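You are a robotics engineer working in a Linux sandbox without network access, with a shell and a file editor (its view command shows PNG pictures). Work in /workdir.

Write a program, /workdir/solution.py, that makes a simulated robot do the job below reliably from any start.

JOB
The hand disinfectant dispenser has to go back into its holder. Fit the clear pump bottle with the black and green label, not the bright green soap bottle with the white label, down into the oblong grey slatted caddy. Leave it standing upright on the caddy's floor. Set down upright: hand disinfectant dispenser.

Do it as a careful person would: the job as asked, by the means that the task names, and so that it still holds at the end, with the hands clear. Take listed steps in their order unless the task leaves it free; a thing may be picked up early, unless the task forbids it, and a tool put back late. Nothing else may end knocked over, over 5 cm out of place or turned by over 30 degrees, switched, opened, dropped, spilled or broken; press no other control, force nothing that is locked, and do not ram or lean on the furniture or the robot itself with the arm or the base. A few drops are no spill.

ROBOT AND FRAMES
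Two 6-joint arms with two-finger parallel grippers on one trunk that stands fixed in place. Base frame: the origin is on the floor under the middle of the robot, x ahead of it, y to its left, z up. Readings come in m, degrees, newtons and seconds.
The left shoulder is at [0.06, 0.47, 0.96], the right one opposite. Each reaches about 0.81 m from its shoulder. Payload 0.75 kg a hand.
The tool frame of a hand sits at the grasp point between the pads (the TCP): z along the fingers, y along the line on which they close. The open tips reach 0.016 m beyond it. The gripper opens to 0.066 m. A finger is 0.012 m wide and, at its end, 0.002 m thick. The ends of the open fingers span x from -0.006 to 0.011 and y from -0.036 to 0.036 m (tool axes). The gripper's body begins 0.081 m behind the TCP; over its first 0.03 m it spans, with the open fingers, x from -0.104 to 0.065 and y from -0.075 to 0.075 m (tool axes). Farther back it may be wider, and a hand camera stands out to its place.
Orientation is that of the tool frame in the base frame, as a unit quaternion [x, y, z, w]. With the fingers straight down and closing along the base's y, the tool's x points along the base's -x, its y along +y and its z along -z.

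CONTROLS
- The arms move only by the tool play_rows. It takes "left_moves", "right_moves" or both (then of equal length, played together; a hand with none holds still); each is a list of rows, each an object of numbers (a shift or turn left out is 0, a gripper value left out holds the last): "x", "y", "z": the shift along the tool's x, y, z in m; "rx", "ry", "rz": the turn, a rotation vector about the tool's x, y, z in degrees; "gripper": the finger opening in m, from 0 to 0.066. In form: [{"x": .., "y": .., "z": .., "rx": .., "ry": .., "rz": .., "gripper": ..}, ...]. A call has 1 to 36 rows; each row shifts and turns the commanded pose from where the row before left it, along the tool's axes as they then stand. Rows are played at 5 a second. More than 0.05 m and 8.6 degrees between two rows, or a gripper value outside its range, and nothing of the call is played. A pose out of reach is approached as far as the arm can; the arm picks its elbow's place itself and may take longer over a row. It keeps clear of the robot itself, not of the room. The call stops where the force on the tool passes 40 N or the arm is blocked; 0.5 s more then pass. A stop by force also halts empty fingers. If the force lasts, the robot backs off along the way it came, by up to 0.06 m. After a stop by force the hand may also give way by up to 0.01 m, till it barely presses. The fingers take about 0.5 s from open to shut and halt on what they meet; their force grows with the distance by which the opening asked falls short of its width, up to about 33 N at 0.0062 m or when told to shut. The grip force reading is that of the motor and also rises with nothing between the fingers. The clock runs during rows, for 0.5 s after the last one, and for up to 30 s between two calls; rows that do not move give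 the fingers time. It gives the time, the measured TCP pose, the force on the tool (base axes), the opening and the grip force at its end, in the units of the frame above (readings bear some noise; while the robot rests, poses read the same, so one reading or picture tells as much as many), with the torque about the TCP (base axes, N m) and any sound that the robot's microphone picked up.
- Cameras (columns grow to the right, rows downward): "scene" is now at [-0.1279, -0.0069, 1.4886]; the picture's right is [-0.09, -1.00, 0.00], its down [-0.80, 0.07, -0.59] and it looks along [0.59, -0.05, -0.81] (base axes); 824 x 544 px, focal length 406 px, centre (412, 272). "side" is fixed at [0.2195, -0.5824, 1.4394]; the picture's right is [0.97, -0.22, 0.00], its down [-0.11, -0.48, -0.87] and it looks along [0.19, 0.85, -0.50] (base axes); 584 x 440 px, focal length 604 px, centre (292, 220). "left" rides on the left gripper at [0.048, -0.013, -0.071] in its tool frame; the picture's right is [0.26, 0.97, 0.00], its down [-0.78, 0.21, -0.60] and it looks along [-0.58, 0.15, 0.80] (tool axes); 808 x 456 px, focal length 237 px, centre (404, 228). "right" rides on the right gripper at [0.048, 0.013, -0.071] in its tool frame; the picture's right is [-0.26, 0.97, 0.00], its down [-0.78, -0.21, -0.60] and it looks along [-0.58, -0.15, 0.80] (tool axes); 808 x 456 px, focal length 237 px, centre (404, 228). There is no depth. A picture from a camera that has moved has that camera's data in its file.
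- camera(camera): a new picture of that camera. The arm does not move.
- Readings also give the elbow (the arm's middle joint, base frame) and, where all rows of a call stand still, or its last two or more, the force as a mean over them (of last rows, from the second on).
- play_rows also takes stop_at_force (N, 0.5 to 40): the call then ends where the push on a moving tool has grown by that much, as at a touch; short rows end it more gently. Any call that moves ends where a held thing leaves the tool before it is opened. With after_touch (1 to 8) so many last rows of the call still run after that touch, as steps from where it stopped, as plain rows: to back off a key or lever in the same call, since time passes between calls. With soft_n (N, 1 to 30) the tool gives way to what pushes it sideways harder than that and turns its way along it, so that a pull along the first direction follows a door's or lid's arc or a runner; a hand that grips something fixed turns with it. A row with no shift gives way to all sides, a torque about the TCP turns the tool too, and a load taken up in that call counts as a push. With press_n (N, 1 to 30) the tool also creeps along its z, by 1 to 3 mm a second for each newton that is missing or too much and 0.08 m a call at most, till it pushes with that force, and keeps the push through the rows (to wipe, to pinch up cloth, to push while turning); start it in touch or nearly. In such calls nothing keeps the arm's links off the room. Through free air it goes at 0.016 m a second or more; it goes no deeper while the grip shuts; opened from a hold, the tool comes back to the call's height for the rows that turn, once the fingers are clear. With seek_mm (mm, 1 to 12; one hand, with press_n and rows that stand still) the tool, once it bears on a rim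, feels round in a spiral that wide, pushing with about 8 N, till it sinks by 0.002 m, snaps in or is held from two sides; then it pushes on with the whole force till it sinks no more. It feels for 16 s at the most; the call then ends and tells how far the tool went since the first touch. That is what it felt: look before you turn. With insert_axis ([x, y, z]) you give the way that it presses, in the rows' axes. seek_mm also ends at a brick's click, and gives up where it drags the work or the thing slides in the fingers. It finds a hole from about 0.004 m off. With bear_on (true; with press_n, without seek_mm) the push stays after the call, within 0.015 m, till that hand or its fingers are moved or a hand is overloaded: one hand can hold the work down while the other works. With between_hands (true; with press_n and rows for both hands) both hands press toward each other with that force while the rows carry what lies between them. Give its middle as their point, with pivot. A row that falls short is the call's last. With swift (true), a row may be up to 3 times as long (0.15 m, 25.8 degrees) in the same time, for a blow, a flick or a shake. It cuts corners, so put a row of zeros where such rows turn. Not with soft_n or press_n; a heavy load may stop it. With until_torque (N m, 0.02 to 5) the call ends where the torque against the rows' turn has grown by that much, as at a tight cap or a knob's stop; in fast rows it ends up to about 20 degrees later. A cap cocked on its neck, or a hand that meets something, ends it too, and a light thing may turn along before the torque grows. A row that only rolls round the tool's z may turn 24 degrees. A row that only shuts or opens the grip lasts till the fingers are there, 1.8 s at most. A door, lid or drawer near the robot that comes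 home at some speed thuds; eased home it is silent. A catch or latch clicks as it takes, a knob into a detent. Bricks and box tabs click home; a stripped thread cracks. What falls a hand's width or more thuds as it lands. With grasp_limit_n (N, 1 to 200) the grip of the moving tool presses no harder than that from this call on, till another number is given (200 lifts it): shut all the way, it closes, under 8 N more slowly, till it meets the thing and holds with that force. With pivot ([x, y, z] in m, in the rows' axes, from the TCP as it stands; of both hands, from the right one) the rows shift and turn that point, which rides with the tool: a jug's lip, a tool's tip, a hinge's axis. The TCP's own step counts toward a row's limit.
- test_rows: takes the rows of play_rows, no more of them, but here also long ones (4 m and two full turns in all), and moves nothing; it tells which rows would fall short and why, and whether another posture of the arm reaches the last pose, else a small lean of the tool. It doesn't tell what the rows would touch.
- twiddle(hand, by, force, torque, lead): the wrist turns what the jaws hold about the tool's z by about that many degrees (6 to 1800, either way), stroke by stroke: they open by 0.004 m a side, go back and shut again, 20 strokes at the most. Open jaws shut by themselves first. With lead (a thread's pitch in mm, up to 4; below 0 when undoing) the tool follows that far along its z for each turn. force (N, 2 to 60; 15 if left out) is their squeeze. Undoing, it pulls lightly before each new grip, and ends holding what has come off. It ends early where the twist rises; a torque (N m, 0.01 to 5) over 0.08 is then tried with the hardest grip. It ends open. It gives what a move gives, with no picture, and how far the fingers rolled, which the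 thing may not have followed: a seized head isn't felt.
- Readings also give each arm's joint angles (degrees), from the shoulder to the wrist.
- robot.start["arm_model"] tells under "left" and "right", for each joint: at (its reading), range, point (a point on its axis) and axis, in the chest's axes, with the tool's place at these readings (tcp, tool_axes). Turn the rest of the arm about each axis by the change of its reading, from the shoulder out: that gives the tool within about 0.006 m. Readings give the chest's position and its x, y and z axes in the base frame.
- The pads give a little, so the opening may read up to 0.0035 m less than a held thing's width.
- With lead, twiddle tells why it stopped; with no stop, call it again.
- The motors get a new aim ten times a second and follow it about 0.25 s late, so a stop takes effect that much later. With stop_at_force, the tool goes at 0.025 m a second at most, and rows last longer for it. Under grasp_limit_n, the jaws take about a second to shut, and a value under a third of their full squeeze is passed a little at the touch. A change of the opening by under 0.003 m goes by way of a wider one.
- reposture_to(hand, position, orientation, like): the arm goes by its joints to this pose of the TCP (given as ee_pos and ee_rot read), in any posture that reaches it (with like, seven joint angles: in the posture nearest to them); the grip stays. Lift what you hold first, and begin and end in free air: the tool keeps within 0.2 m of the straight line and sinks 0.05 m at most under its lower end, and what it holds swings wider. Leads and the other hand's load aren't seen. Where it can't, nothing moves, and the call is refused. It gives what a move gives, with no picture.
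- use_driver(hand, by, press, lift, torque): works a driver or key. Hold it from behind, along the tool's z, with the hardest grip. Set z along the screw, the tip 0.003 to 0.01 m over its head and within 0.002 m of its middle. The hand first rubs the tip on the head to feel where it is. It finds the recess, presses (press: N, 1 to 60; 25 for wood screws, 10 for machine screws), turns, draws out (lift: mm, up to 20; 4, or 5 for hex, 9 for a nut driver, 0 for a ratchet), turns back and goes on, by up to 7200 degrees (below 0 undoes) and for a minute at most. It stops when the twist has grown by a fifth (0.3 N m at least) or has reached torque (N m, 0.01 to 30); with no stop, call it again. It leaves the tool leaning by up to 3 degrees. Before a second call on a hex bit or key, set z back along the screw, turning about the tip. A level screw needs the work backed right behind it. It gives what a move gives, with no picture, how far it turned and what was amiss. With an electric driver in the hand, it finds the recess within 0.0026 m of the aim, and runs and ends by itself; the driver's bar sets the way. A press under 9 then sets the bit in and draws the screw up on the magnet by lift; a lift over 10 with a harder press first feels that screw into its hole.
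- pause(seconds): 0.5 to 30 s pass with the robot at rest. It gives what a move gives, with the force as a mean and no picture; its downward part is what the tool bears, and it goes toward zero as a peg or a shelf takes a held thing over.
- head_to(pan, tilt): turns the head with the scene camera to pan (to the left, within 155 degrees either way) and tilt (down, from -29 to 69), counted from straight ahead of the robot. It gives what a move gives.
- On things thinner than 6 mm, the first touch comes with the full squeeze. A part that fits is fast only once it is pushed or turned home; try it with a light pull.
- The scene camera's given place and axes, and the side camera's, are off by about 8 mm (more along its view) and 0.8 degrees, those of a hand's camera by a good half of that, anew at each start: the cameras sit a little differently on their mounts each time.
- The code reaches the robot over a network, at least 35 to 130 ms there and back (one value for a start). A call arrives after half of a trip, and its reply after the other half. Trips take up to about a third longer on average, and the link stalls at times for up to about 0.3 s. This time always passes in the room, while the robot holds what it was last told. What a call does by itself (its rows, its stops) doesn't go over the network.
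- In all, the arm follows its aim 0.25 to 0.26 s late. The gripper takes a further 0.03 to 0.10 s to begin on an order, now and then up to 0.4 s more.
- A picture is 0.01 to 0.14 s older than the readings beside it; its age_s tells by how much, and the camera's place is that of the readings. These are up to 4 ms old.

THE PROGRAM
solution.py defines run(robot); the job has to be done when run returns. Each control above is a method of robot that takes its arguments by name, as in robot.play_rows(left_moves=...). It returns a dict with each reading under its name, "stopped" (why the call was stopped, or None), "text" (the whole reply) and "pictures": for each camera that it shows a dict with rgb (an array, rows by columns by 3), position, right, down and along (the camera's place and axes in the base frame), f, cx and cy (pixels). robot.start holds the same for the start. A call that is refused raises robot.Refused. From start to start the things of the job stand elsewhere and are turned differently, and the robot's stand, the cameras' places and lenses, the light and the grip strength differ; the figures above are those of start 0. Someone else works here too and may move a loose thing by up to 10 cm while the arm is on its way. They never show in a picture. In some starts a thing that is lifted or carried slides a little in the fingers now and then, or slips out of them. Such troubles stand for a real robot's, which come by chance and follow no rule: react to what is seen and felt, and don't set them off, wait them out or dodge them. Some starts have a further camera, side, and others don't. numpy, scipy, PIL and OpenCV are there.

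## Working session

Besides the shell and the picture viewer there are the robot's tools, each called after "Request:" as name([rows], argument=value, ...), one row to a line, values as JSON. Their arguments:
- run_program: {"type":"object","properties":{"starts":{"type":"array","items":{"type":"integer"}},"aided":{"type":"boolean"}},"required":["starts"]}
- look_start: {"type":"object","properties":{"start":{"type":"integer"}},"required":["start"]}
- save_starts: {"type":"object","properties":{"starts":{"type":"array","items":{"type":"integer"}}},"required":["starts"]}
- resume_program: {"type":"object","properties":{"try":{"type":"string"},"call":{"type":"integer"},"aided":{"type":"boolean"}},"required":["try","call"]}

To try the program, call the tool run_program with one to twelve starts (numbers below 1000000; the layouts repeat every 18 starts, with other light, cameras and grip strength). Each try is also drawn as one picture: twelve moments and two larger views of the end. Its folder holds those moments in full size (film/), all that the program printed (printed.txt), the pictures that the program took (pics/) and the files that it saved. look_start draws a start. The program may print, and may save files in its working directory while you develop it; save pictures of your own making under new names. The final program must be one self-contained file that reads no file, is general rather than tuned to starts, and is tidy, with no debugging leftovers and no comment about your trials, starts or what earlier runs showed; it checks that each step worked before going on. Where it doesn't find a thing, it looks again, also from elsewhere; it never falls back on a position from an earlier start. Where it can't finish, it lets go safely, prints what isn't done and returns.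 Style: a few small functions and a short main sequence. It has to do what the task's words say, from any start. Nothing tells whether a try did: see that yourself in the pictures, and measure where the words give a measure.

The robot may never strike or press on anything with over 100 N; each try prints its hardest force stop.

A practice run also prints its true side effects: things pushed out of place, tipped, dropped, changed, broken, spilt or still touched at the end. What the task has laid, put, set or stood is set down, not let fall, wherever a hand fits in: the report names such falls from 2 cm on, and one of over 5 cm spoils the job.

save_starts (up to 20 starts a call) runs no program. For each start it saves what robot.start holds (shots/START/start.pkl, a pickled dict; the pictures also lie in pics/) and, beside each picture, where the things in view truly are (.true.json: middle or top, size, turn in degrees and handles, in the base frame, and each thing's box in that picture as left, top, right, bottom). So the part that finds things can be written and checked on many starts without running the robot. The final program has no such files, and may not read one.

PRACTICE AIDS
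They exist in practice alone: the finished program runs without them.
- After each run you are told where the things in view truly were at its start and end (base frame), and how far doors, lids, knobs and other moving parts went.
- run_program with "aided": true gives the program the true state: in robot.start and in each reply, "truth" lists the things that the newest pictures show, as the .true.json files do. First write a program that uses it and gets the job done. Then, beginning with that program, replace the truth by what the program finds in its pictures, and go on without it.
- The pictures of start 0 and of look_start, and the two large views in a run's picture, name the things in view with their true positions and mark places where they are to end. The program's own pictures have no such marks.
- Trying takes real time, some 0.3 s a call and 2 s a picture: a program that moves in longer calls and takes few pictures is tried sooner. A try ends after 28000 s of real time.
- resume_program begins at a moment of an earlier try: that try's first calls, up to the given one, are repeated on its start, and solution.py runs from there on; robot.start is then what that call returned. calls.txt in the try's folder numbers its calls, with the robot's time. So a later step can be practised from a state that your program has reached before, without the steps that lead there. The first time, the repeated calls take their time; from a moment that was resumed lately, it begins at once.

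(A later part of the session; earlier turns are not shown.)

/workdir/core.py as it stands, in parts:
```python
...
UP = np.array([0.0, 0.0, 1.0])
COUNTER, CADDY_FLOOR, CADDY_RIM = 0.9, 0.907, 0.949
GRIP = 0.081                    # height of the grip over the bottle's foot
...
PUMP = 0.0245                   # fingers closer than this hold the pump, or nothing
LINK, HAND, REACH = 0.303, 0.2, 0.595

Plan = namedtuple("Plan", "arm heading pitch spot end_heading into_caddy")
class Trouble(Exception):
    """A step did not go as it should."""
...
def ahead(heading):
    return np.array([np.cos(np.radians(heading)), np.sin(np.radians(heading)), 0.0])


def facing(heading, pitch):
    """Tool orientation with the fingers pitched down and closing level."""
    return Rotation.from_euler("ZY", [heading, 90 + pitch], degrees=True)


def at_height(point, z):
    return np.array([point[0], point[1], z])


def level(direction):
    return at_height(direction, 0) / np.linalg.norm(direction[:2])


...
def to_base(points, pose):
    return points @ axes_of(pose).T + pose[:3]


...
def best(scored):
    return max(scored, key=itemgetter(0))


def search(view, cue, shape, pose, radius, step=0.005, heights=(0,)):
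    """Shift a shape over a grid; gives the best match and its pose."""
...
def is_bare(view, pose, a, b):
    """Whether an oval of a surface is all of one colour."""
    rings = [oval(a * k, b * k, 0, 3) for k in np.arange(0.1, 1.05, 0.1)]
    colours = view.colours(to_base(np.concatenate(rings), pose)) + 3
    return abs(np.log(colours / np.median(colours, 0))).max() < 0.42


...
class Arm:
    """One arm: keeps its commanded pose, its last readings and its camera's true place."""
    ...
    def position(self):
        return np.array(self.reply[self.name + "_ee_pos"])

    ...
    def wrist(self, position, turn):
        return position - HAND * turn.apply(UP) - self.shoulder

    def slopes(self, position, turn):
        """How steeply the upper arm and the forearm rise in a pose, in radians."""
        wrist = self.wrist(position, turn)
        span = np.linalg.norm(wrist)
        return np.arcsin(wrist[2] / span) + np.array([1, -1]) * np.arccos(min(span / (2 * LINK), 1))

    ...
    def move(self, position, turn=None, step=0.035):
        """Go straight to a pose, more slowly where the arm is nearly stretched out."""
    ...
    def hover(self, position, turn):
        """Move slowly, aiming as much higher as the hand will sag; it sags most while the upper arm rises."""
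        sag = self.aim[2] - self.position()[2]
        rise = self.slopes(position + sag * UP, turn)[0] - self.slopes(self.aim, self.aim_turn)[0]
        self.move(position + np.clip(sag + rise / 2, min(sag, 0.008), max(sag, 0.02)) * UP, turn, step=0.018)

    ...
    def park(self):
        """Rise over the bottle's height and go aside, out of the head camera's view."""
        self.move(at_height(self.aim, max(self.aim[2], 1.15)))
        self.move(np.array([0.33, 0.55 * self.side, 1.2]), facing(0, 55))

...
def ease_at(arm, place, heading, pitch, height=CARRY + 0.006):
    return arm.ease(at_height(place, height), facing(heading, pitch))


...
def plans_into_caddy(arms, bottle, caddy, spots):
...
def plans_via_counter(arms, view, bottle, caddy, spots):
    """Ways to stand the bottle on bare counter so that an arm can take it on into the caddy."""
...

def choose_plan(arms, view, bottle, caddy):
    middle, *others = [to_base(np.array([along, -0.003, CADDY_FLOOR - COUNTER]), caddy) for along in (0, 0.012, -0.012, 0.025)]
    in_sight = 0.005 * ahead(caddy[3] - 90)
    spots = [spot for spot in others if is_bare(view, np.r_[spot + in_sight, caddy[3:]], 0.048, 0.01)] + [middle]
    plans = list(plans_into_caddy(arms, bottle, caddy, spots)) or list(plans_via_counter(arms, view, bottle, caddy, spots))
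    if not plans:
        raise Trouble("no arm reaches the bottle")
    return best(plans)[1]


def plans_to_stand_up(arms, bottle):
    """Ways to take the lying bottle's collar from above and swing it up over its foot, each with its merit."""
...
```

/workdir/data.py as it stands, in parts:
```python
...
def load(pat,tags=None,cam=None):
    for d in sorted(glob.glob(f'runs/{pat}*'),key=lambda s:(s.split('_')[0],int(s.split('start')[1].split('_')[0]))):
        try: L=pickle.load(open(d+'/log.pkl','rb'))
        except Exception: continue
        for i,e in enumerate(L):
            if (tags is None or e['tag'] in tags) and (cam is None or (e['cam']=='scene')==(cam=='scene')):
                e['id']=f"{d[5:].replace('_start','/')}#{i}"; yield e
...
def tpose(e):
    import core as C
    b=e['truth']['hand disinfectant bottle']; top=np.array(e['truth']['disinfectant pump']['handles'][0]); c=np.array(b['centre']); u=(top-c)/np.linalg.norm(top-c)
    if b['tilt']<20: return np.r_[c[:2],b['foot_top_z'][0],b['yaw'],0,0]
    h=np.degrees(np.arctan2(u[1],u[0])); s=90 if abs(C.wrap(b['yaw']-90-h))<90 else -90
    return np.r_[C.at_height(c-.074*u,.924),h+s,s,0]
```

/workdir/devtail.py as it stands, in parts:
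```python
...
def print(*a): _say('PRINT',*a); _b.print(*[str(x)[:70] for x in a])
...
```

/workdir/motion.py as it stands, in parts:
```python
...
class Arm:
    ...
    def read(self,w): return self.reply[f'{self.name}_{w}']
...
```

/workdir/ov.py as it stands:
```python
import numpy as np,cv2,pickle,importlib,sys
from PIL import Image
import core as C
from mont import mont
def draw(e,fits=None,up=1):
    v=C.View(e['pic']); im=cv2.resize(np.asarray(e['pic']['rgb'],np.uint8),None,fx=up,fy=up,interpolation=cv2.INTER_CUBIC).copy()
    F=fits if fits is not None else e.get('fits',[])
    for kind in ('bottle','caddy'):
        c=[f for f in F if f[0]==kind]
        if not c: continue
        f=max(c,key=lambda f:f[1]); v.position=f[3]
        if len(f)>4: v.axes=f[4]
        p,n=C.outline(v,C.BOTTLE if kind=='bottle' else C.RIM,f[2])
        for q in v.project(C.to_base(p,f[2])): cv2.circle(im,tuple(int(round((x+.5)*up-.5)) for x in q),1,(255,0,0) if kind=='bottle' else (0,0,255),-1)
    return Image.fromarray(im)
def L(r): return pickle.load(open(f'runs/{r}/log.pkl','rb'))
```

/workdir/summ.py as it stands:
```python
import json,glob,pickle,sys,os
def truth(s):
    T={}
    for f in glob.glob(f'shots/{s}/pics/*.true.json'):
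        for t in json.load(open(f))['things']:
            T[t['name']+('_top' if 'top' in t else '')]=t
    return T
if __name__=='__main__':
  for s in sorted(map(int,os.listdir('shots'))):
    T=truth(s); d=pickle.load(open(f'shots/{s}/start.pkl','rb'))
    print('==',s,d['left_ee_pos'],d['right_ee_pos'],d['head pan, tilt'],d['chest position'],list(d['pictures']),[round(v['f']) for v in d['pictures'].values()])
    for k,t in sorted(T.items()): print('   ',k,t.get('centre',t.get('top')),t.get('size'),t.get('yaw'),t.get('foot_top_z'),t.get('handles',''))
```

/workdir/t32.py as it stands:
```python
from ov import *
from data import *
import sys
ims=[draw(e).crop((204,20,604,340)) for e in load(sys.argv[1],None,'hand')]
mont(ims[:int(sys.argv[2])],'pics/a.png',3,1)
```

```bash
cd /workdir && cut -c1-140 runs/034_start225/say.txt | sed 's/  */ /g' | grep -E "PLAN|carry_to|STOP| grip \[" | cut -c1-110; sed -n '/^def ease_at/,/^def plans_to_stand_up/p' core.py | awk 'length>120'; awk 'length>120' core.py | tail -3
```

```text
PLAN right 53.897 30.0 [ 0.466 -0.121 0.907] 90.72 1.0
16 81.3s r grip [0.421 0.164 0.98 ] err [ 2. -1. -17.] F [2. 6. 3.] w 0.0464
18 84.7s r carry_to [0.421 0.165 1.054] err [ 2. 0. -16.] F [-12. -29. -8.] w 0.0464
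19 86.0s r carry_to [0.424 0.157 1.026] err [ -5. 43. -56.] F [-14. -31. -8.] w 0.0464
STOP stopped in row 4 (right hand): the force on the tool passed its limit at 40 N (the readings are from afte
STOP stopped in row 3 (right hand): the force on the tool passed its limit at 40 N (the readings are from afte
31 102.7s r grip [0.42 0.151 0.979] err [-0. 2. 2.] F [ -6. -13. -1.] w 0.0659
PLAN right 54.118 30.0 [ 0.466 -0.121 0.907] 90.678 1.0
47 128.8s r grip [0.42 0.147 0.985] err [-2. 2. 4.] F [ -8. -18. 2.] w 0.0473
49 131.4s r carry_to [0.42 0.149 1.044] err [ -1. 3. -27.] F [ -3. -7. -10.] w 0.0473
50 133.1s r carry_to [0.431 0.104 1.061] err [ 0. 6. -28.] F [16. 26. 2.] w 0.0473
51 134.4s r carry_to [0.441 0.057 1.065] err [ 0. 6. -26.] F [16. 20. 1.] w 0.047
52 135.6s r carry_to [0.452 0.011 1.065] err [ 2. 6. -23.] F [16. 16. -1.] w 0.047
53 136.7s r carry_to [ 0.463 -0.037 1.064] err [ 4. 4. -21.] F [17. 13. -2.] w 0.047
54 137.9s r carry_to [ 0.472 -0.085 1.064] err [ 4. 3. -19.] F [16. 10. -2.] w 0.047
55 139.0s r carry_to [ 0.477 -0.133 1.066] err [-0. 2. -4.] F [ 2. 3. -0.] w 0.047
57 140.2s r carry_to [ 0.47 -0.121 1.064] err [-0. -1. -2.] F [-0. -1. 2.] w 0.047
68 150.1s r grip [ 0.471 -0.119 1. ] err [1. 1. 1.] F [-5. -2. 0.] w 0.0659
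        ease = min(ease_at(arm, bottle[:3] - back * ahead(heading), heading, pitch, COUNTER + 0.11) for back in (0, 0.07))
    middle, *others = [to_base(np.array([along, -0.003, CADDY_FLOOR - COUNTER]), caddy) for along in (0, 0.012, -0.012, 0.025)]
    plans = list(plans_into_caddy(arms, bottle, caddy, spots)) or list(plans_via_counter(arms, view, bottle, caddy, spots))
            return at_height(to_base(0.06 * UP, bottle), self.bottle[2] + GRIP + up) - back * ahead(bottle[3] + self.skew)
        for back, up, steep, leeway in ((0.1, 0.145, 60, 0.06), (0.085, 0.03, pitch + 7, 0.035), (0.048, 0.012, pitch + 3, 0.02)):
            place, turn = self.caddy[:3] - self.to_foot + 0.02 * ahead(self.caddy[3]), facing(self.end_heading, self.plan.pitch)
```

```bash
cd /workdir && cp core_v5.py core.py && cat > t38.py <<'E'
import glob,re,pickle,numpy as np,core as C,types
from scipy.spatial.transform import Rotation as R
from summ import truth
X=[];top={}
for d in glob.glob('runs/014*')+glob.glob('runs/02[679]*')+glob.glob('runs/03[1-4]*'):
    M=pickle.load(open(d+'/moves.pkl','rb'))
    F=[np.linalg.norm(np.array(m.group(1).split(),float)) for l in open(d+'/say.txt') for m in [re.search(r' F \[([^]]*)\]',l)] if m]
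    for m,f in zip(M,F):
        sp=np.linalg.norm(np.array(m[4])-.2*R.from_quat(m[5]).apply([0,0,1])-m[7]); X.append((sp,f))
        if d[5:8] in('026','032','014'): k=int(d.split('start')[1])%18; top[k]=max(top.get(k,(0,)),(round(float(sp),3),m[1]))
X=np.array(X)
for a in np.arange(.55,.6,.005):
    f=X[(X[:,0]>=a)&(X[:,0]<a+.005),1]
    if len(f): print('%.3f n%d med %.0f max %.0f'%(a,len(f),np.median(f),f.max()))
print(sorted(top.items(),key=lambda t:-t[1][0])[:8])
C.is_bare=lambda *a:True
for reach in (.595,.587):
    C.REACH=reach; o=[]
    for s in range(18):
        st=pickle.load(open(f'shots/{s}/start.pkl','rb')); r=types.SimpleNamespace(start=st); A=[C.Arm(r,n) for n in('left','right')]; T=truth(s)
        b=T['hand disinfectant bottle']; c=T.get('sink caddy_top') ; c=np.r_[c['top'][:2],.9,90,0,0]; b=np.r_[b['centre'][:2],.9,b['yaw'],0,0]
        w=''
        for dx,dy in((0,0),(.03,.02),(.03,-.02),(-.03,0)):
            e=np.r_[dx,dy,0,0,0,0]
            try: p=C.choose_plan(A,None,b+e,c+e); w+=p.arm.name[0].upper() if p.into_caddy else p.arm.name[0]
            except C.Trouble: w+='-'
        o.append(w)
    print(reach,*o)
E
python t38.py
```

```text
0.550 n102 med 14 max 30
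0.555 n114 med 19 max 32
0.560 n90 med 12 max 33
0.565 n79 med 21 max 33
0.570 n48 med 17 max 33
0.575 n40 med 15 max 34
0.580 n43 med 25 max 35
0.585 n25 med 26 max 34
0.590 n20 med 30 max 36
0.595 n55 med 27 max 35
[(9, (0.601, 'approach')), (2, (0.601, 'approach')), (13, (0.601, 'approach')), (7, (0.601, 'park')), (10, (0.601, 'park')), (3, (0.601, 'approach')), (17, (0.601, 'approach')), (5, (0.6, 'park'))]
0.595 LLRL RRRR RLRR RlRR LLLL LLLL LLRR LLLL LLLL RRRR LLLL RRRR RRRR RLRR LLLL LLLL LllL llll
0.587 LLRL RRRR RLRR RlRR LLLL LLLL LLRR LL-L LL-L RRRR LLLL RRRR RRRR RLRR LLLL LLLL L-lL llll
```

```bash
cd /workdir && python - <<'E'
import glob,pickle,numpy as np
from scipy.spatial.transform import Rotation as R
o=[]
for d in glob.glob('runs/01[1-4]*')+glob.glob('runs/02[679]*')+glob.glob('runs/03[1-4]*'):
    M=pickle.load(open(d+'/moves.pkl','rb'))
    sp=[(round(float(np.linalg.norm(np.array(m[4])-.2*R.from_quat(m[5]).apply([0,0,1])-m[7])),3),m[0][0]) for m in M if m[1]=='carry_to']
    if sp: o.append((*max(sp),d[5:].replace('_start','/')))
print(sorted(o)[::-1][:12])
E
cat > stretch.py <<'E'

def _run(robot):
    arms = [Arm(robot, name) for name in ("left", "right")]
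    for arm in arms: arm.park()
    out=[]
    for arm in arms:
        for h,p,z in ((54,30,1.12),(70,35,1.15),(54,60,1.14)):
            hd=-arm.side*h; q=at_height(arm.shoulder+.8*ahead(hd+5*-arm.side),z)
            arm.move(at_height(arm.shoulder+.6*ahead(hd),1.15),facing(hd,p))
            r=''
            for f in (lambda:arm.move(q), lambda:arm.hover(arm.position()-.05*ahead(hd-25*arm.side),facing(hd-7*arm.side,p)), lambda:arm.move(q,facing(hd,p)), arm.park):
                try: f(); r+='%d '%np.linalg.norm(arm.reply[arm.name+'_force'])
                except Trouble: r+='X '
            out.append(r)
        arm.park()
    _b.print('|'.join(out))
E
cat core.py devtail.py stretch.py > solution.py
```

```text
[(0.601, 'r', '034/225'), (0.6, 'r', '033/227'), (0.6, 'l', '033/218'), (0.594, 'r', '033/225'), (0.593, 'r', '012/39'), (0.592, 'r', '033/216'), (0.591, 'l', '026/219'), (0.59, 'r', '014/201'), (0.59, 'r', '011/30'), (0.587, 'r', '029/218'), (0.586, 'r', '029/30'), (0.586, 'r', '014/210')]
```

Request:
run_program(starts=[225,228,220], aided=true)

```text
start 225: the program ran to its end; ended at 98 s after 44 calls; force stops 0; side effects: none; picture: runs/035_start225/film.png
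truly, at the start (base frame, m): hand disinfectant bottle middle [0.365, 0.072, 0.974], turned -172.0 degrees; sink caddy top [0.46, -0.13, 0.907], turned -90.0 degrees; disinfectant pump middle [0.371, 0.078, 1.065], slid to -0.0 (shut 0.0, open 0.009); steel wool tuft middle [0.458, -0.194, 0.915], turned -90.0 degrees; sink caddy middle [0.46, -0.13, 0.926], turned -90.0 degrees; drip tray middle [0.46, -0.13, 0.908], turned -90.0 degrees; store cupboard drawer middle [0.55, -0.142, 0.777], slid to 0.0 (shut 0.0, open 0.595); dish brush middle [0.54, 0.37, 0.92], turned -90.0 degrees; rubber glove middle [0.673, -0.339, 0.914]
truly, at the end (base frame, m): hand disinfectant bottle middle [0.365, 0.072, 0.974], turned -172.0 degrees; sink caddy top [0.46, -0.13, 0.907], turned -90.0 degrees; sink plug middle [0.36, -0.65, 0.913], turned -90.0 degrees; mug middle [0.61, 0.58, 0.947], turned -120.0 degrees; dish brush middle [0.54, 0.37, 0.92], turned -90.0 degrees; teaspoon middle [0.57, 0.74, 0.907], turned -80.0 degrees
truly, parts that move: disinfectant pump slides from 0 (shut) to 9 (open) mm: -0 at the start, -0 to -0 on the way, -0 at the end; store cupboard drawer slides from 0 (shut) to 595 (open) mm: 0 at the start, 0 to 0 on the way, 0 at the end
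8 30 6 13 |31 29 13 12 |4 30 8 13 |6 32 7 13 |19 32 16 13 |19 31 21 14

start 228: the program ran to its end; ended at 98 s after 44 calls; force stops 0; side effects: none; picture: runs/035_start228/film.png
truly, at the start (base frame, m): hand disinfectant bottle middle [0.431, 0.126, 0.974], turned -127.0 degrees; sink caddy top [0.51, -0.23, 0.907], turned -90.0 degrees; disinfectant pump middle [0.431, 0.135, 1.065], slid to -0.0 (shut 0.0, open 0.009); sink caddy middle [0.51, -0.23, 0.926], turned -90.0 degrees; teaspoon middle [0.62, 0.64, 0.907], turned -80.0 degrees; drip tray middle [0.51, -0.23, 0.908], turned -90.0 degrees; steel wool tuft middle [0.508, -0.295, 0.915], turned -90.0 degrees; measuring jug middle [0.665, 0.85, 0.972], turned -70.0 degrees; mug middle [0.66, 0.48, 0.947], turned -120.0 degrees; tumbler middle [0.76, 0.67, 0.946], turned -90.0 degrees
truly, at the end (base frame, m): hand disinfectant bottle middle [0.431, 0.126, 0.974], turned -127.0 degrees; sink caddy top [0.51, -0.23, 0.907], turned -90.0 degrees; sink plug middle [0.41, -0.75, 0.913], turned -90.0 degrees; steel wool tuft middle [0.508, -0.295, 0.915], turned -90.0 degrees; teaspoon middle [0.62, 0.64, 0.907], turned -80.0 degrees; mug middle [0.66, 0.48, 0.947], turned -120.0 degrees; disinfectant pump middle [0.431, 0.135, 1.065], slid to -0.0 (shut 0.0, open 0.009)
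truly, parts that move: disinfectant pump slides from 0 (shut) to 9 (open) mm: -0 at the start, -0 to -0 on the way, -0 at the end; store cupboard drawer slides from 0 (shut) to 595 (open) mm: 0 at the start, 0 to 0 on the way, 0 at the end; pan cupboard drawer slides from 0 (shut) to 595 (open) mm: 0 at the start, 0 to 0 on the way, 0 at the end
17 30 10 12 |10 28 7 13 |13 29 13 13 |22 31 10 14 |26 33 15 14 |4 32 5 14

start 220: the program ran to its end; ended at 100 s after 44 calls; force stops 0; side effects: none; picture: runs/035_start220/film.png
truly, at the start (base frame, m): hand disinfectant bottle middle [0.37, 0.233, 0.974], turned -14.0 degrees; sink caddy top [0.46, -0.03, 0.907], turned -90.0 degrees; disinfectant pump middle [0.362, 0.23, 1.065], slid to -0.0 (shut 0.0, open 0.009); steel wool tuft middle [0.458, -0.094, 0.915], turned -90.0 degrees; sink caddy middle [0.46, -0.03, 0.926], turned -90.0 degrees; drip tray middle [0.46, -0.03, 0.908], turned -90.0 degrees; dish brush middle [0.54, 0.47, 0.92], turned -90.0 degrees; store cupboard drawer middle [0.55, -0.042, 0.777], slid to 0.0 (shut 0.0, open 0.595)
truly, at the end (base frame, m): hand disinfectant bottle middle [0.37, 0.233, 0.974], turned -14.0 degrees; sink caddy top [0.46, -0.03, 0.907], turned -90.0 degrees; sink plug middle [0.36, -0.55, 0.913], turned -90.0 degrees; disinfectant pump middle [0.362, 0.23, 1.065], slid to -0.0 (shut 0.0, open 0.009); dish brush middle [0.54, 0.47, 0.92], turned -90.0 degrees; mug middle [0.61, 0.68, 0.947], turned -120.0 degrees; sink plug middle [0.36, -0.85, 0.913], turned -90.0 degrees
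truly, parts that move: disinfectant pump slides from 0 (shut) to 9 (open) mm: -0 at the start, -0 to -0 on the way, -0 at the end; store cupboard drawer slides from 0 (shut) to 595 (open) mm: 0 at the start, 0 to 0 on the way, 0 at the end
30 31 33 15 |16 31 32 14 |5 30 8 13 |35 34 10 15 |13 35 20 16 |4 31 11 15
```

```bash
cd /workdir && python - <<'E'
s=open('core.py').read()
def rep(a,b):
    global s
    assert s.count(a)==1,a
    s=s.replace(a,b)
rep('''        ease = min(ease_at(arm, bottle[:3] - back * ahead(heading), heading, pitch, COUNTER + 0.11) for back in (0, 0.07))
''','''        places = (bottle[:3], bottle[:3] - 0.07 * ahead(heading))
        ease = min(ease_at(arm, place, heading, pitch, COUNTER + 0.11) for place in places)
''')
rep(s[s.index("def choose_plan"):s.index("def plans_to_stand_up")],'''def free_spots(view, caddy):
    """Places on the caddy's floor, clear of what lies in it, the best first."""
    middle, *others = [to_base(np.array([along, -0.003, CADDY_FLOOR - COUNTER]), caddy)
                       for along in (0, 0.012, -0.012, 0.025)]
    in_sight = 0.005 * ahead(caddy[3] - 90)
    return [spot for spot in others if is_bare(view, np.r_[spot + in_sight, caddy[3:]], 0.048, 0.01)] + [middle]


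def choose_plan(arms, view, bottle, caddy):
    spots = free_spots(view, caddy)
    plans = list(plans_into_caddy(arms, bottle, caddy, spots))
    plans = plans or list(plans_via_counter(arms, view, bottle, caddy, spots))
    if not plans:
        raise Trouble("no arm reaches the bottle")
    return best(plans)[1]


''')
rep('''            return at_height(to_base(0.06 * UP, bottle), self.bottle[2] + GRIP + up) - back * ahead(bottle[3] + self.skew)

        for back, up, steep, leeway in ((0.1, 0.145, 60, 0.06), (0.085, 0.03, pitch + 7, 0.035), (0.048, 0.012, pitch + 3, 0.02)):
''','''            place = to_base(0.06 * UP, bottle) - back * ahead(bottle[3] + self.skew)
            return at_height(place, self.bottle[2] + GRIP + up)

        stages = ((0.1, 0.145, 60, 0.06), (0.085, 0.03, pitch + 7, 0.035), (0.048, 0.012, pitch + 3, 0.02))
        for back, up, steep, leeway in stages:
''')
rep('''            place, turn = self.caddy[:3] - self.to_foot + 0.02 * ahead(self.caddy[3]), facing(self.end_heading, self.plan.pitch)
''','''            place = self.caddy[:3] - self.to_foot + 0.02 * ahead(self.caddy[3])
            turn = facing(self.end_heading, self.plan.pitch)
''')
rep("LINK, HAND, REACH = 0.303, 0.2, 0.595\n","LINK, HAND = 0.303, 0.2         # lengths of an arm's links, and from its wrist to the grasp point\nREACH = 0.595                   # from the shoulder to the wrist\n")
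open('core.py','w').write(s)
E
python -m pyflakes core.py 2>&1 | head; sed -n '/^class Transfer/,$p' core.py | sed -n '/def set_down/,$p' | head -60; cat core.py devtail.py > solution.py
```

```text
python3.13: No module named pyflakes
    def set_down(self):
        arm, hang = self.arm, self.centre() if self.plan.into_caddy else -self.to_foot[2]
        arm.lower_to_touch()
        self.check_hold()
        if self.plan.into_caddy and arm.position()[2] - hang > CADDY_FLOOR + 0.024:
            raise self.miss("the bottle stopped short of the caddy's floor")

    def put_back(self):
        """Stand the bottle on the last clear place of its way, or in the caddy if it has slid into it."""
        arm = self.arm
        clear = [stage for stage in self.way if gap_to(self.caddy, stage[0]) > 0.055]
        place, turn = (self.way[:1] + clear)[-1]
        if self.holds_well():
            arm.hover(at_height(arm.aim, CARRY + 0.01), arm.aim_turn)
        elif gap_to(self.caddy, (self.way[-2][0] + self.way[-1][0]) / 2 + self.to_foot) < 0:
            place = self.caddy[:3] - self.to_foot + 0.02 * ahead(self.caddy[3])
            turn = facing(self.end_heading, self.plan.pitch)
        arm.hover(at_height(place, arm.position()[2] + 0.003), turn)
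        arm.lower_to_touch()

    def check_upright(self):
        """A lean across the caddy shows only from the hand."""
        foot = at_height(self.arm.position() + 0.085 * ahead(self.end_heading), CADDY_FLOOR)
        pose = sight_from_hand(self.arm, np.r_[foot, self.end_heading - self.skew, 0, 0], 0.025, leans=(10, 2))
        if pose is None or abs(pose[4]) > 14:
            raise Trouble("the bottle is not seen upright")

    def run(self):
        """Tells whether the bottle was set down in the caddy."""
        done = attempt(self.approach, self.grip, lambda: self.carry_to(self.spot - self.to_foot), self.set_down)
        if not done and self.way and self.arm.width() > SHUT:
            attempt(self.put_back) or attempt(self.arm.lower_to_touch)
        attempt(self.arm.let_go) or self.arm.let_go()
        done = done and self.plan.into_caddy and attempt(self.check_upright)
        self.arm.park()
        return done


def swing_up(arm, bottle, swing):
    """Take the lying bottle by its collar, turn it upright and set it on the counter."""
    take = swing[0][1]
    lookout = to_base(0.02 * UP, bottle) - 0.075 * take.apply(UP)
    arm.move(lookout + 0.12 * UP, take)
    arm.move(lookout)
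    bottle = sight_from_hand(arm, bottle, 0.04, leans=(8, 10))
    if bottle is None:
        raise Trouble("the fallen bottle is not where it was seen")
    collar = to_base(COLLAR * UP, bottle)
    collar[2] = max(COUNTER + HALF_DEPTH, collar[2] - 0.012)
    arm.hover(collar - 0.075 * take.apply(UP), take)
    arm.move(collar, step=0.012)
    arm.lower_to_touch(collar[2] - 0.002)
    arm.grip(0)
    if not 0.012 < arm.width() < 0.044:
        raise Trouble("the fingers did not close on the bottle's collar")
    for pose in swing[1:]:
        arm.hover(*pose)
    arm.lower_to_touch()
```

Request:
resume_program(try="014_start208", call=27, aided=true)

```text
start 208: the program ran to its end; ended at 112 s after 66 calls; force stops 0; side effects: none; picture: runs/036_start208/film.png
truly, at the start (base frame, m): hand disinfectant bottle middle [0.432, 0.161, 0.974], turned 121.0 degrees; sink caddy top [0.46, -0.08, 0.907], turned -90.0 degrees; disinfectant pump middle [0.44, 0.157, 1.065], slid to -0.0 (shut 0.0, open 0.009); sink caddy middle [0.46, -0.08, 0.926], turned -90.0 degrees; steel wool tuft middle [0.458, -0.145, 0.915], turned -90.0 degrees; drip tray middle [0.46, -0.08, 0.908], turned -90.0 degrees; dish brush middle [0.54, 0.42, 0.92], turned -90.0 degrees; store cupboard drawer middle [0.55, -0.092, 0.777], slid to 0.0 (shut 0.0, open 0.595); dish cloth middle [0.711, 0.119, 0.914], its own corners [[0.672, 0.15, 0.901], [0.628, 0.075, 0.902], [0.794, 0.048, 0.901], [0.803, 0.218, 0.904]], 29% lying open
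truly, at the end (base frame, m): hand disinfectant bottle middle [0.464, -0.059, 0.981], turned 92.0 degrees; sink caddy top [0.46, -0.08, 0.907], turned -90.0 degrees; sink plug middle [0.36, -0.6, 0.913], turned -90.0 degrees; dish brush middle [0.54, 0.42, 0.92], turned -90.0 degrees; mug middle [0.61, 0.63, 0.947], turned -120.0 degrees; teaspoon middle [0.57, 0.79, 0.907], turned -80.0 degrees
truly, parts that move: disinfectant pump slides from 0 (shut) to 9 (open) mm: -0 at the start, -0 to -0 on the way, -0 at the end; store cupboard drawer slides from 0 (shut) to 595 (open) mm: 0 at the start, 0 to 0 on the way, 0 at the end; pan cupboard drawer slides from 0 (shut) to 595 (open) mm: 0 at the start, 0 to 0 on the way, 0 at the end; soap dispenser pump slides from 0 (shut) to 13 (open) mm: -0 at the start, -0 to -0 on the way, -0 at the end
The dispenser stands in the caddy.
```

Request:
resume_program(try="029_start221", call=28, aided=true)

```text
start 221: the program ran to its end; ended at 309 s after 200 calls; force stops 0; side effects: hand rub tipped; hand rub was dropped, not set down; hand disinfectant bottle was let fall 13 cm into its place; picture: runs/037_start221/film.png
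truly, at the start (base frame, m): hand disinfectant bottle middle [0.321, 0.233, 0.974], turned -4.0 degrees; sink caddy top [0.46, -0.08, 0.907], turned -90.0 degrees; disinfectant pump middle [0.314, 0.229, 1.065], slid to -0.0 (shut 0.0, open 0.009); sink caddy middle [0.46, -0.08, 0.926], turned -90.0 degrees; steel wool tuft middle [0.458, -0.144, 0.915], turned -90.0 degrees; drip tray middle [0.46, -0.08, 0.908], turned -90.0 degrees; dish brush middle [0.54, 0.42, 0.92], turned -90.0 degrees; store cupboard drawer middle [0.55, -0.092, 0.777], slid to 0.0 (shut 0.0, open 0.595)
truly, at the end (base frame, m): hand disinfectant bottle middle [0.298, 0.067, 0.924], turned -117.0 degrees; sink caddy top [0.46, -0.081, 0.907], turned -90.0 degrees; sink plug middle [0.36, -0.6, 0.913], turned -90.0 degrees; dish brush middle [0.54, 0.42, 0.92], turned -90.0 degrees; mug middle [0.61, 0.63, 0.947], turned -120.0 degrees; teaspoon middle [0.57, 0.79, 0.907], turned -80.0 degrees
truly, parts that move: disinfectant pump slides from 0 (shut) to 9 (open) mm: -0 at the start, -0 to -0 on the way, -0 at the end; store cupboard drawer slides from 0 (shut) to 595 (open) mm: 0 at the start, 0 to 0 on the way, 0 at the end; pan cupboard drawer slides from 0 (shut) to 595 (open) mm: 0 at the start, 0 to 0 on the way, 0 at the end
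Trouble: the fingers did not close on the bottle's collar
Trouble: the fingers did not close on the bottle's collar
Trouble: the fingers did not close on the bottle's collar
Trouble: the fingers did not close on the bottle's collar
Trouble: the fingers did not close on the bottle's collar
Trouble: the fingers did not close on the bottle's collar
Trouble: the fingers did not close on the bottle's collar
Trouble: the fingers did not close on the bottle's collar
Not done: the dispenser could not be set down in the caddy.
```

```bash
cd /workdir && cut -c1-140 runs/037_start221/say.txt | sed 's/  */ /g; s/F \[[^]]*\]//' | grep -vE "park|^ caddy" | head -12; python t32.py 037 2; python - <<'E'
from data import *
import core as C
e=next(load('037',None,'hand')); T=tpose(e); print(T,C.to_base(.134*C.UP,T), e['truth']['disinfectant pump']['handles'])
E
```

```text
6 PIC 0 scene survey true [0.298, 0.067, 0.924] -117.0 90
 bottle [ 0.337 0.023 0.924 241.401 90. 4.112] 0.77
7 50.3s l swing_up [0.313 0.156 1.134] err [ 10. 114. 17.]  w 0.0658
8 51.1s l swing_up [0.312 0.15 1.13 ] err [ 10. 109. 133.]  w 0.0658
9 PIC 1 left sight_from_hand true [0.298, 0.067, 0.924] -117.0 90 caddy [0.46, -0.081] -90.0
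 fit 0.61 [ 0.381 0.041 0.89 245.095 90.156 21.716]
10 52.1s l swing_up [0.312 0.15 1.129] err [ 70. 43. 113.]  w 0.0658
11 53.1s l swing_up [0.312 0.147 1.118] err [ 52. 49. 194.]  w 0.0658
12 54.1s l lower_to_touch [0.313 0.146 1.109] err [ 1. -1. 1.]  w 0.0658
13 55.2s l lower_to_touch [0.314 0.145 1.1 ] err [ 2. -2. 2.]  w 0.0658
14 56.2s l lower_to_touch [0.315 0.145 1.088] err [ 3. -2. 0.]  w 0.0658
15 57.0s l lower_to_touch [0.315 0.145 1.088] err [ 3. -2. 10.]  w 0.0658
[  0.364   0.033   0.924 242.403  90.      0.   ] [0.245 0.095 0.924] [[0.21, 0.113, 0.924]]
```

View /workdir/pics/a.png

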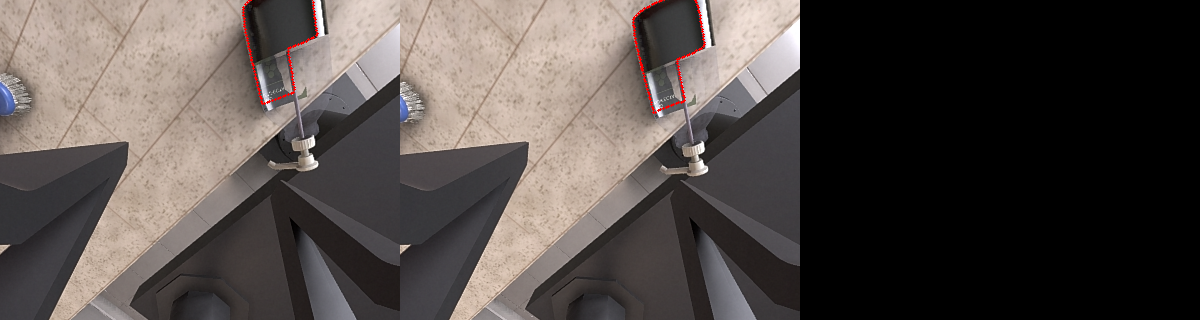

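```bash
cd /workdir && python - <<'E'
import pickle,numpy as np,core as C,types
from scipy.spatial.transform import Rotation as R
np.set_printoptions(suppress=True,linewidth=200,precision=2)
st=pickle.load(open('shots/0/start.pkl','rb')); print(st['arm_model']['left']['range'])
M=pickle.load(open('runs/037_start221/moves.pkl','rb'))
for m in M[3:7]: print(m[1],m[6],np.degrees((R.from_quat(m[3]).inv()*R.from_quat(m[5])).magnitude()).round())
A=[C.Arm(types.SimpleNamespace(start=st),n) for n in('left','right')]
P=sorted(C.plans_to_stand_up(A,np.array([0.337,0.023,0.924,241.4,90,4])),key=lambda p:-p[0])
for m,(a,sw) in P[:3]+[p for p in P if p[1][0].name=='right'][:2]: print(round(m,2),a.name,sw[0][1].apply(C.UP),[round(float(a.ease(*p)),2) for p in sw])
a,sw=P[0][1]; take=sw[0][1]; lo=C.to_base(.02*C.UP,np.array([0.337,0.023,0.924,241.4,90,4]))-.075*take.apply(C.UP)
S=C.Slerp([0,1],R.concatenate([C.facing(0,55),take])); p0=np.array([.33,.55,1.2])
def tw(p,t):
    w=a.wrist(p,t); r=a.slopes(p,t)[1]; x,y,z=t.inv().apply(np.cos(r)*C.level(w)+np.sin(r)*C.UP); return int(np.degrees(np.arctan2(np.hypot(x,y),z))),int(np.degrees(np.arctan2(y,-x)))
print([tw(p0+(lo+.12*C.UP-p0)*s,S(s)) for s in np.linspace(0,1,8)],tw(lo,take),[tw(*p) for p in sw])
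E
```

```text
[[-175.0, 175.0], [-104.0, 70.0], [0.0, 0.0], [2.0, 178.0], [-175.0, 175.0], [-105.0, 126.0], [-175.0, 175.0]]
park [-27.7, -30.7, 0.0, 98.4, 15.7, 81.5, -25.7] 1.0
swing_up [57.3, 4.6, 0.0, 71.4, -12.4, 96.1, 174.8] 33.0
swing_up [57.7, 5.2, 0.0, 71.3, -12.4, 95.4, 175.5] 0.0
swing_up [57.7, 5.2, 0.0, 71.4, -12.4, 95.4, 175.5] 33.0
1.65 left [ 0.23 -0.12 -0.97] [1.0, 1.0, 1.0, 1.0, 1.0]
1.6 left [ 0.23 -0.12 -0.97] [1.0, 1.0, 1.0, 1.0, 1.0]
1.55 left [ 0.23 -0.12 -0.97] [1.0, 1.0, 1.0, 1.0, 1.0]
1.49 right [ 0.11  0.2  -0.97] [0.91, 0.93, 1.0, 1.0, 1.0]
1.48 right [ 0.43  0.25 -0.87] [1.0, 1.0, 1.0, 1.0, 1.0]
[(81, 25), (81, -23), (87, -68), (92, -104), (95, -135), (95, -162), (95, 171), (95, 146)] (71, 142) [(54, 129), (73, 133), (84, 126), (87, 115), (85, 105)]
```

```bash
cd /workdir && python - <<'E'
s=open('core.py').read()
a='''    arm.move(lookout + 0.12 * UP, take)
'''
b='''    x, y, _ = lookout - arm.shoulder
    untwisted = facing(np.degrees(np.arctan2(y, x)), 75)
    for turn in (untwisted, take):
        arm.move(lookout + 0.12 * UP, turn)
'''
assert a in s
open('core.py','w').write(s.replace(a,b))
E
cat core.py devtail.py > solution.py
```

```text
(no output)
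```

Request:
resume_program(try="029_start221", call=28, aided=true)

```text
start 221: the program ran to its end; ended at 155 s after 90 calls; force stops 0; side effects: none; picture: runs/038_start221/film.png
truly, at the start (base frame, m): hand disinfectant bottle middle [0.321, 0.233, 0.974], turned -4.0 degrees; sink caddy top [0.46, -0.08, 0.907], turned -90.0 degrees; disinfectant pump middle [0.314, 0.229, 1.065], slid to -0.0 (shut 0.0, open 0.009); sink caddy middle [0.46, -0.08, 0.926], turned -90.0 degrees; steel wool tuft middle [0.458, -0.144, 0.915], turned -90.0 degrees; drip tray middle [0.46, -0.08, 0.908], turned -90.0 degrees; dish brush middle [0.54, 0.42, 0.92], turned -90.0 degrees; store cupboard drawer middle [0.55, -0.092, 0.777], slid to 0.0 (shut 0.0, open 0.595)
truly, at the end (base frame, m): hand disinfectant bottle middle [0.458, -0.068, 0.981], turned -89.0 degrees; sink caddy top [0.46, -0.08, 0.907], turned -90.0 degrees; sink plug middle [0.36, -0.6, 0.913], turned -90.0 degrees; dish brush middle [0.54, 0.42, 0.92], turned -90.0 degrees; mug middle [0.61, 0.63, 0.947], turned -120.0 degrees; teaspoon middle [0.57, 0.79, 0.907], turned -80.0 degrees
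truly, parts that move: disinfectant pump slides from 0 (shut) to 9 (open) mm: -0 at the start, -0 to -0 on the way, -0 at the end; store cupboard drawer slides from 0 (shut) to 595 (open) mm: 0 at the start, 0 to 0 on the way, 0 at the end
Trouble: the bottle slid in the fingers
The dispenser stands in the caddy.
```

```bash
cd /workdir && cp core.py core_v6.py && cp core.py solution.py && python -c "import solution" && grep -nE "open\(|truth|pickle|start [0-9]" solution.py; wc -l solution.py; awk 'length>120' solution.py
```

```text
721 solution.py
```

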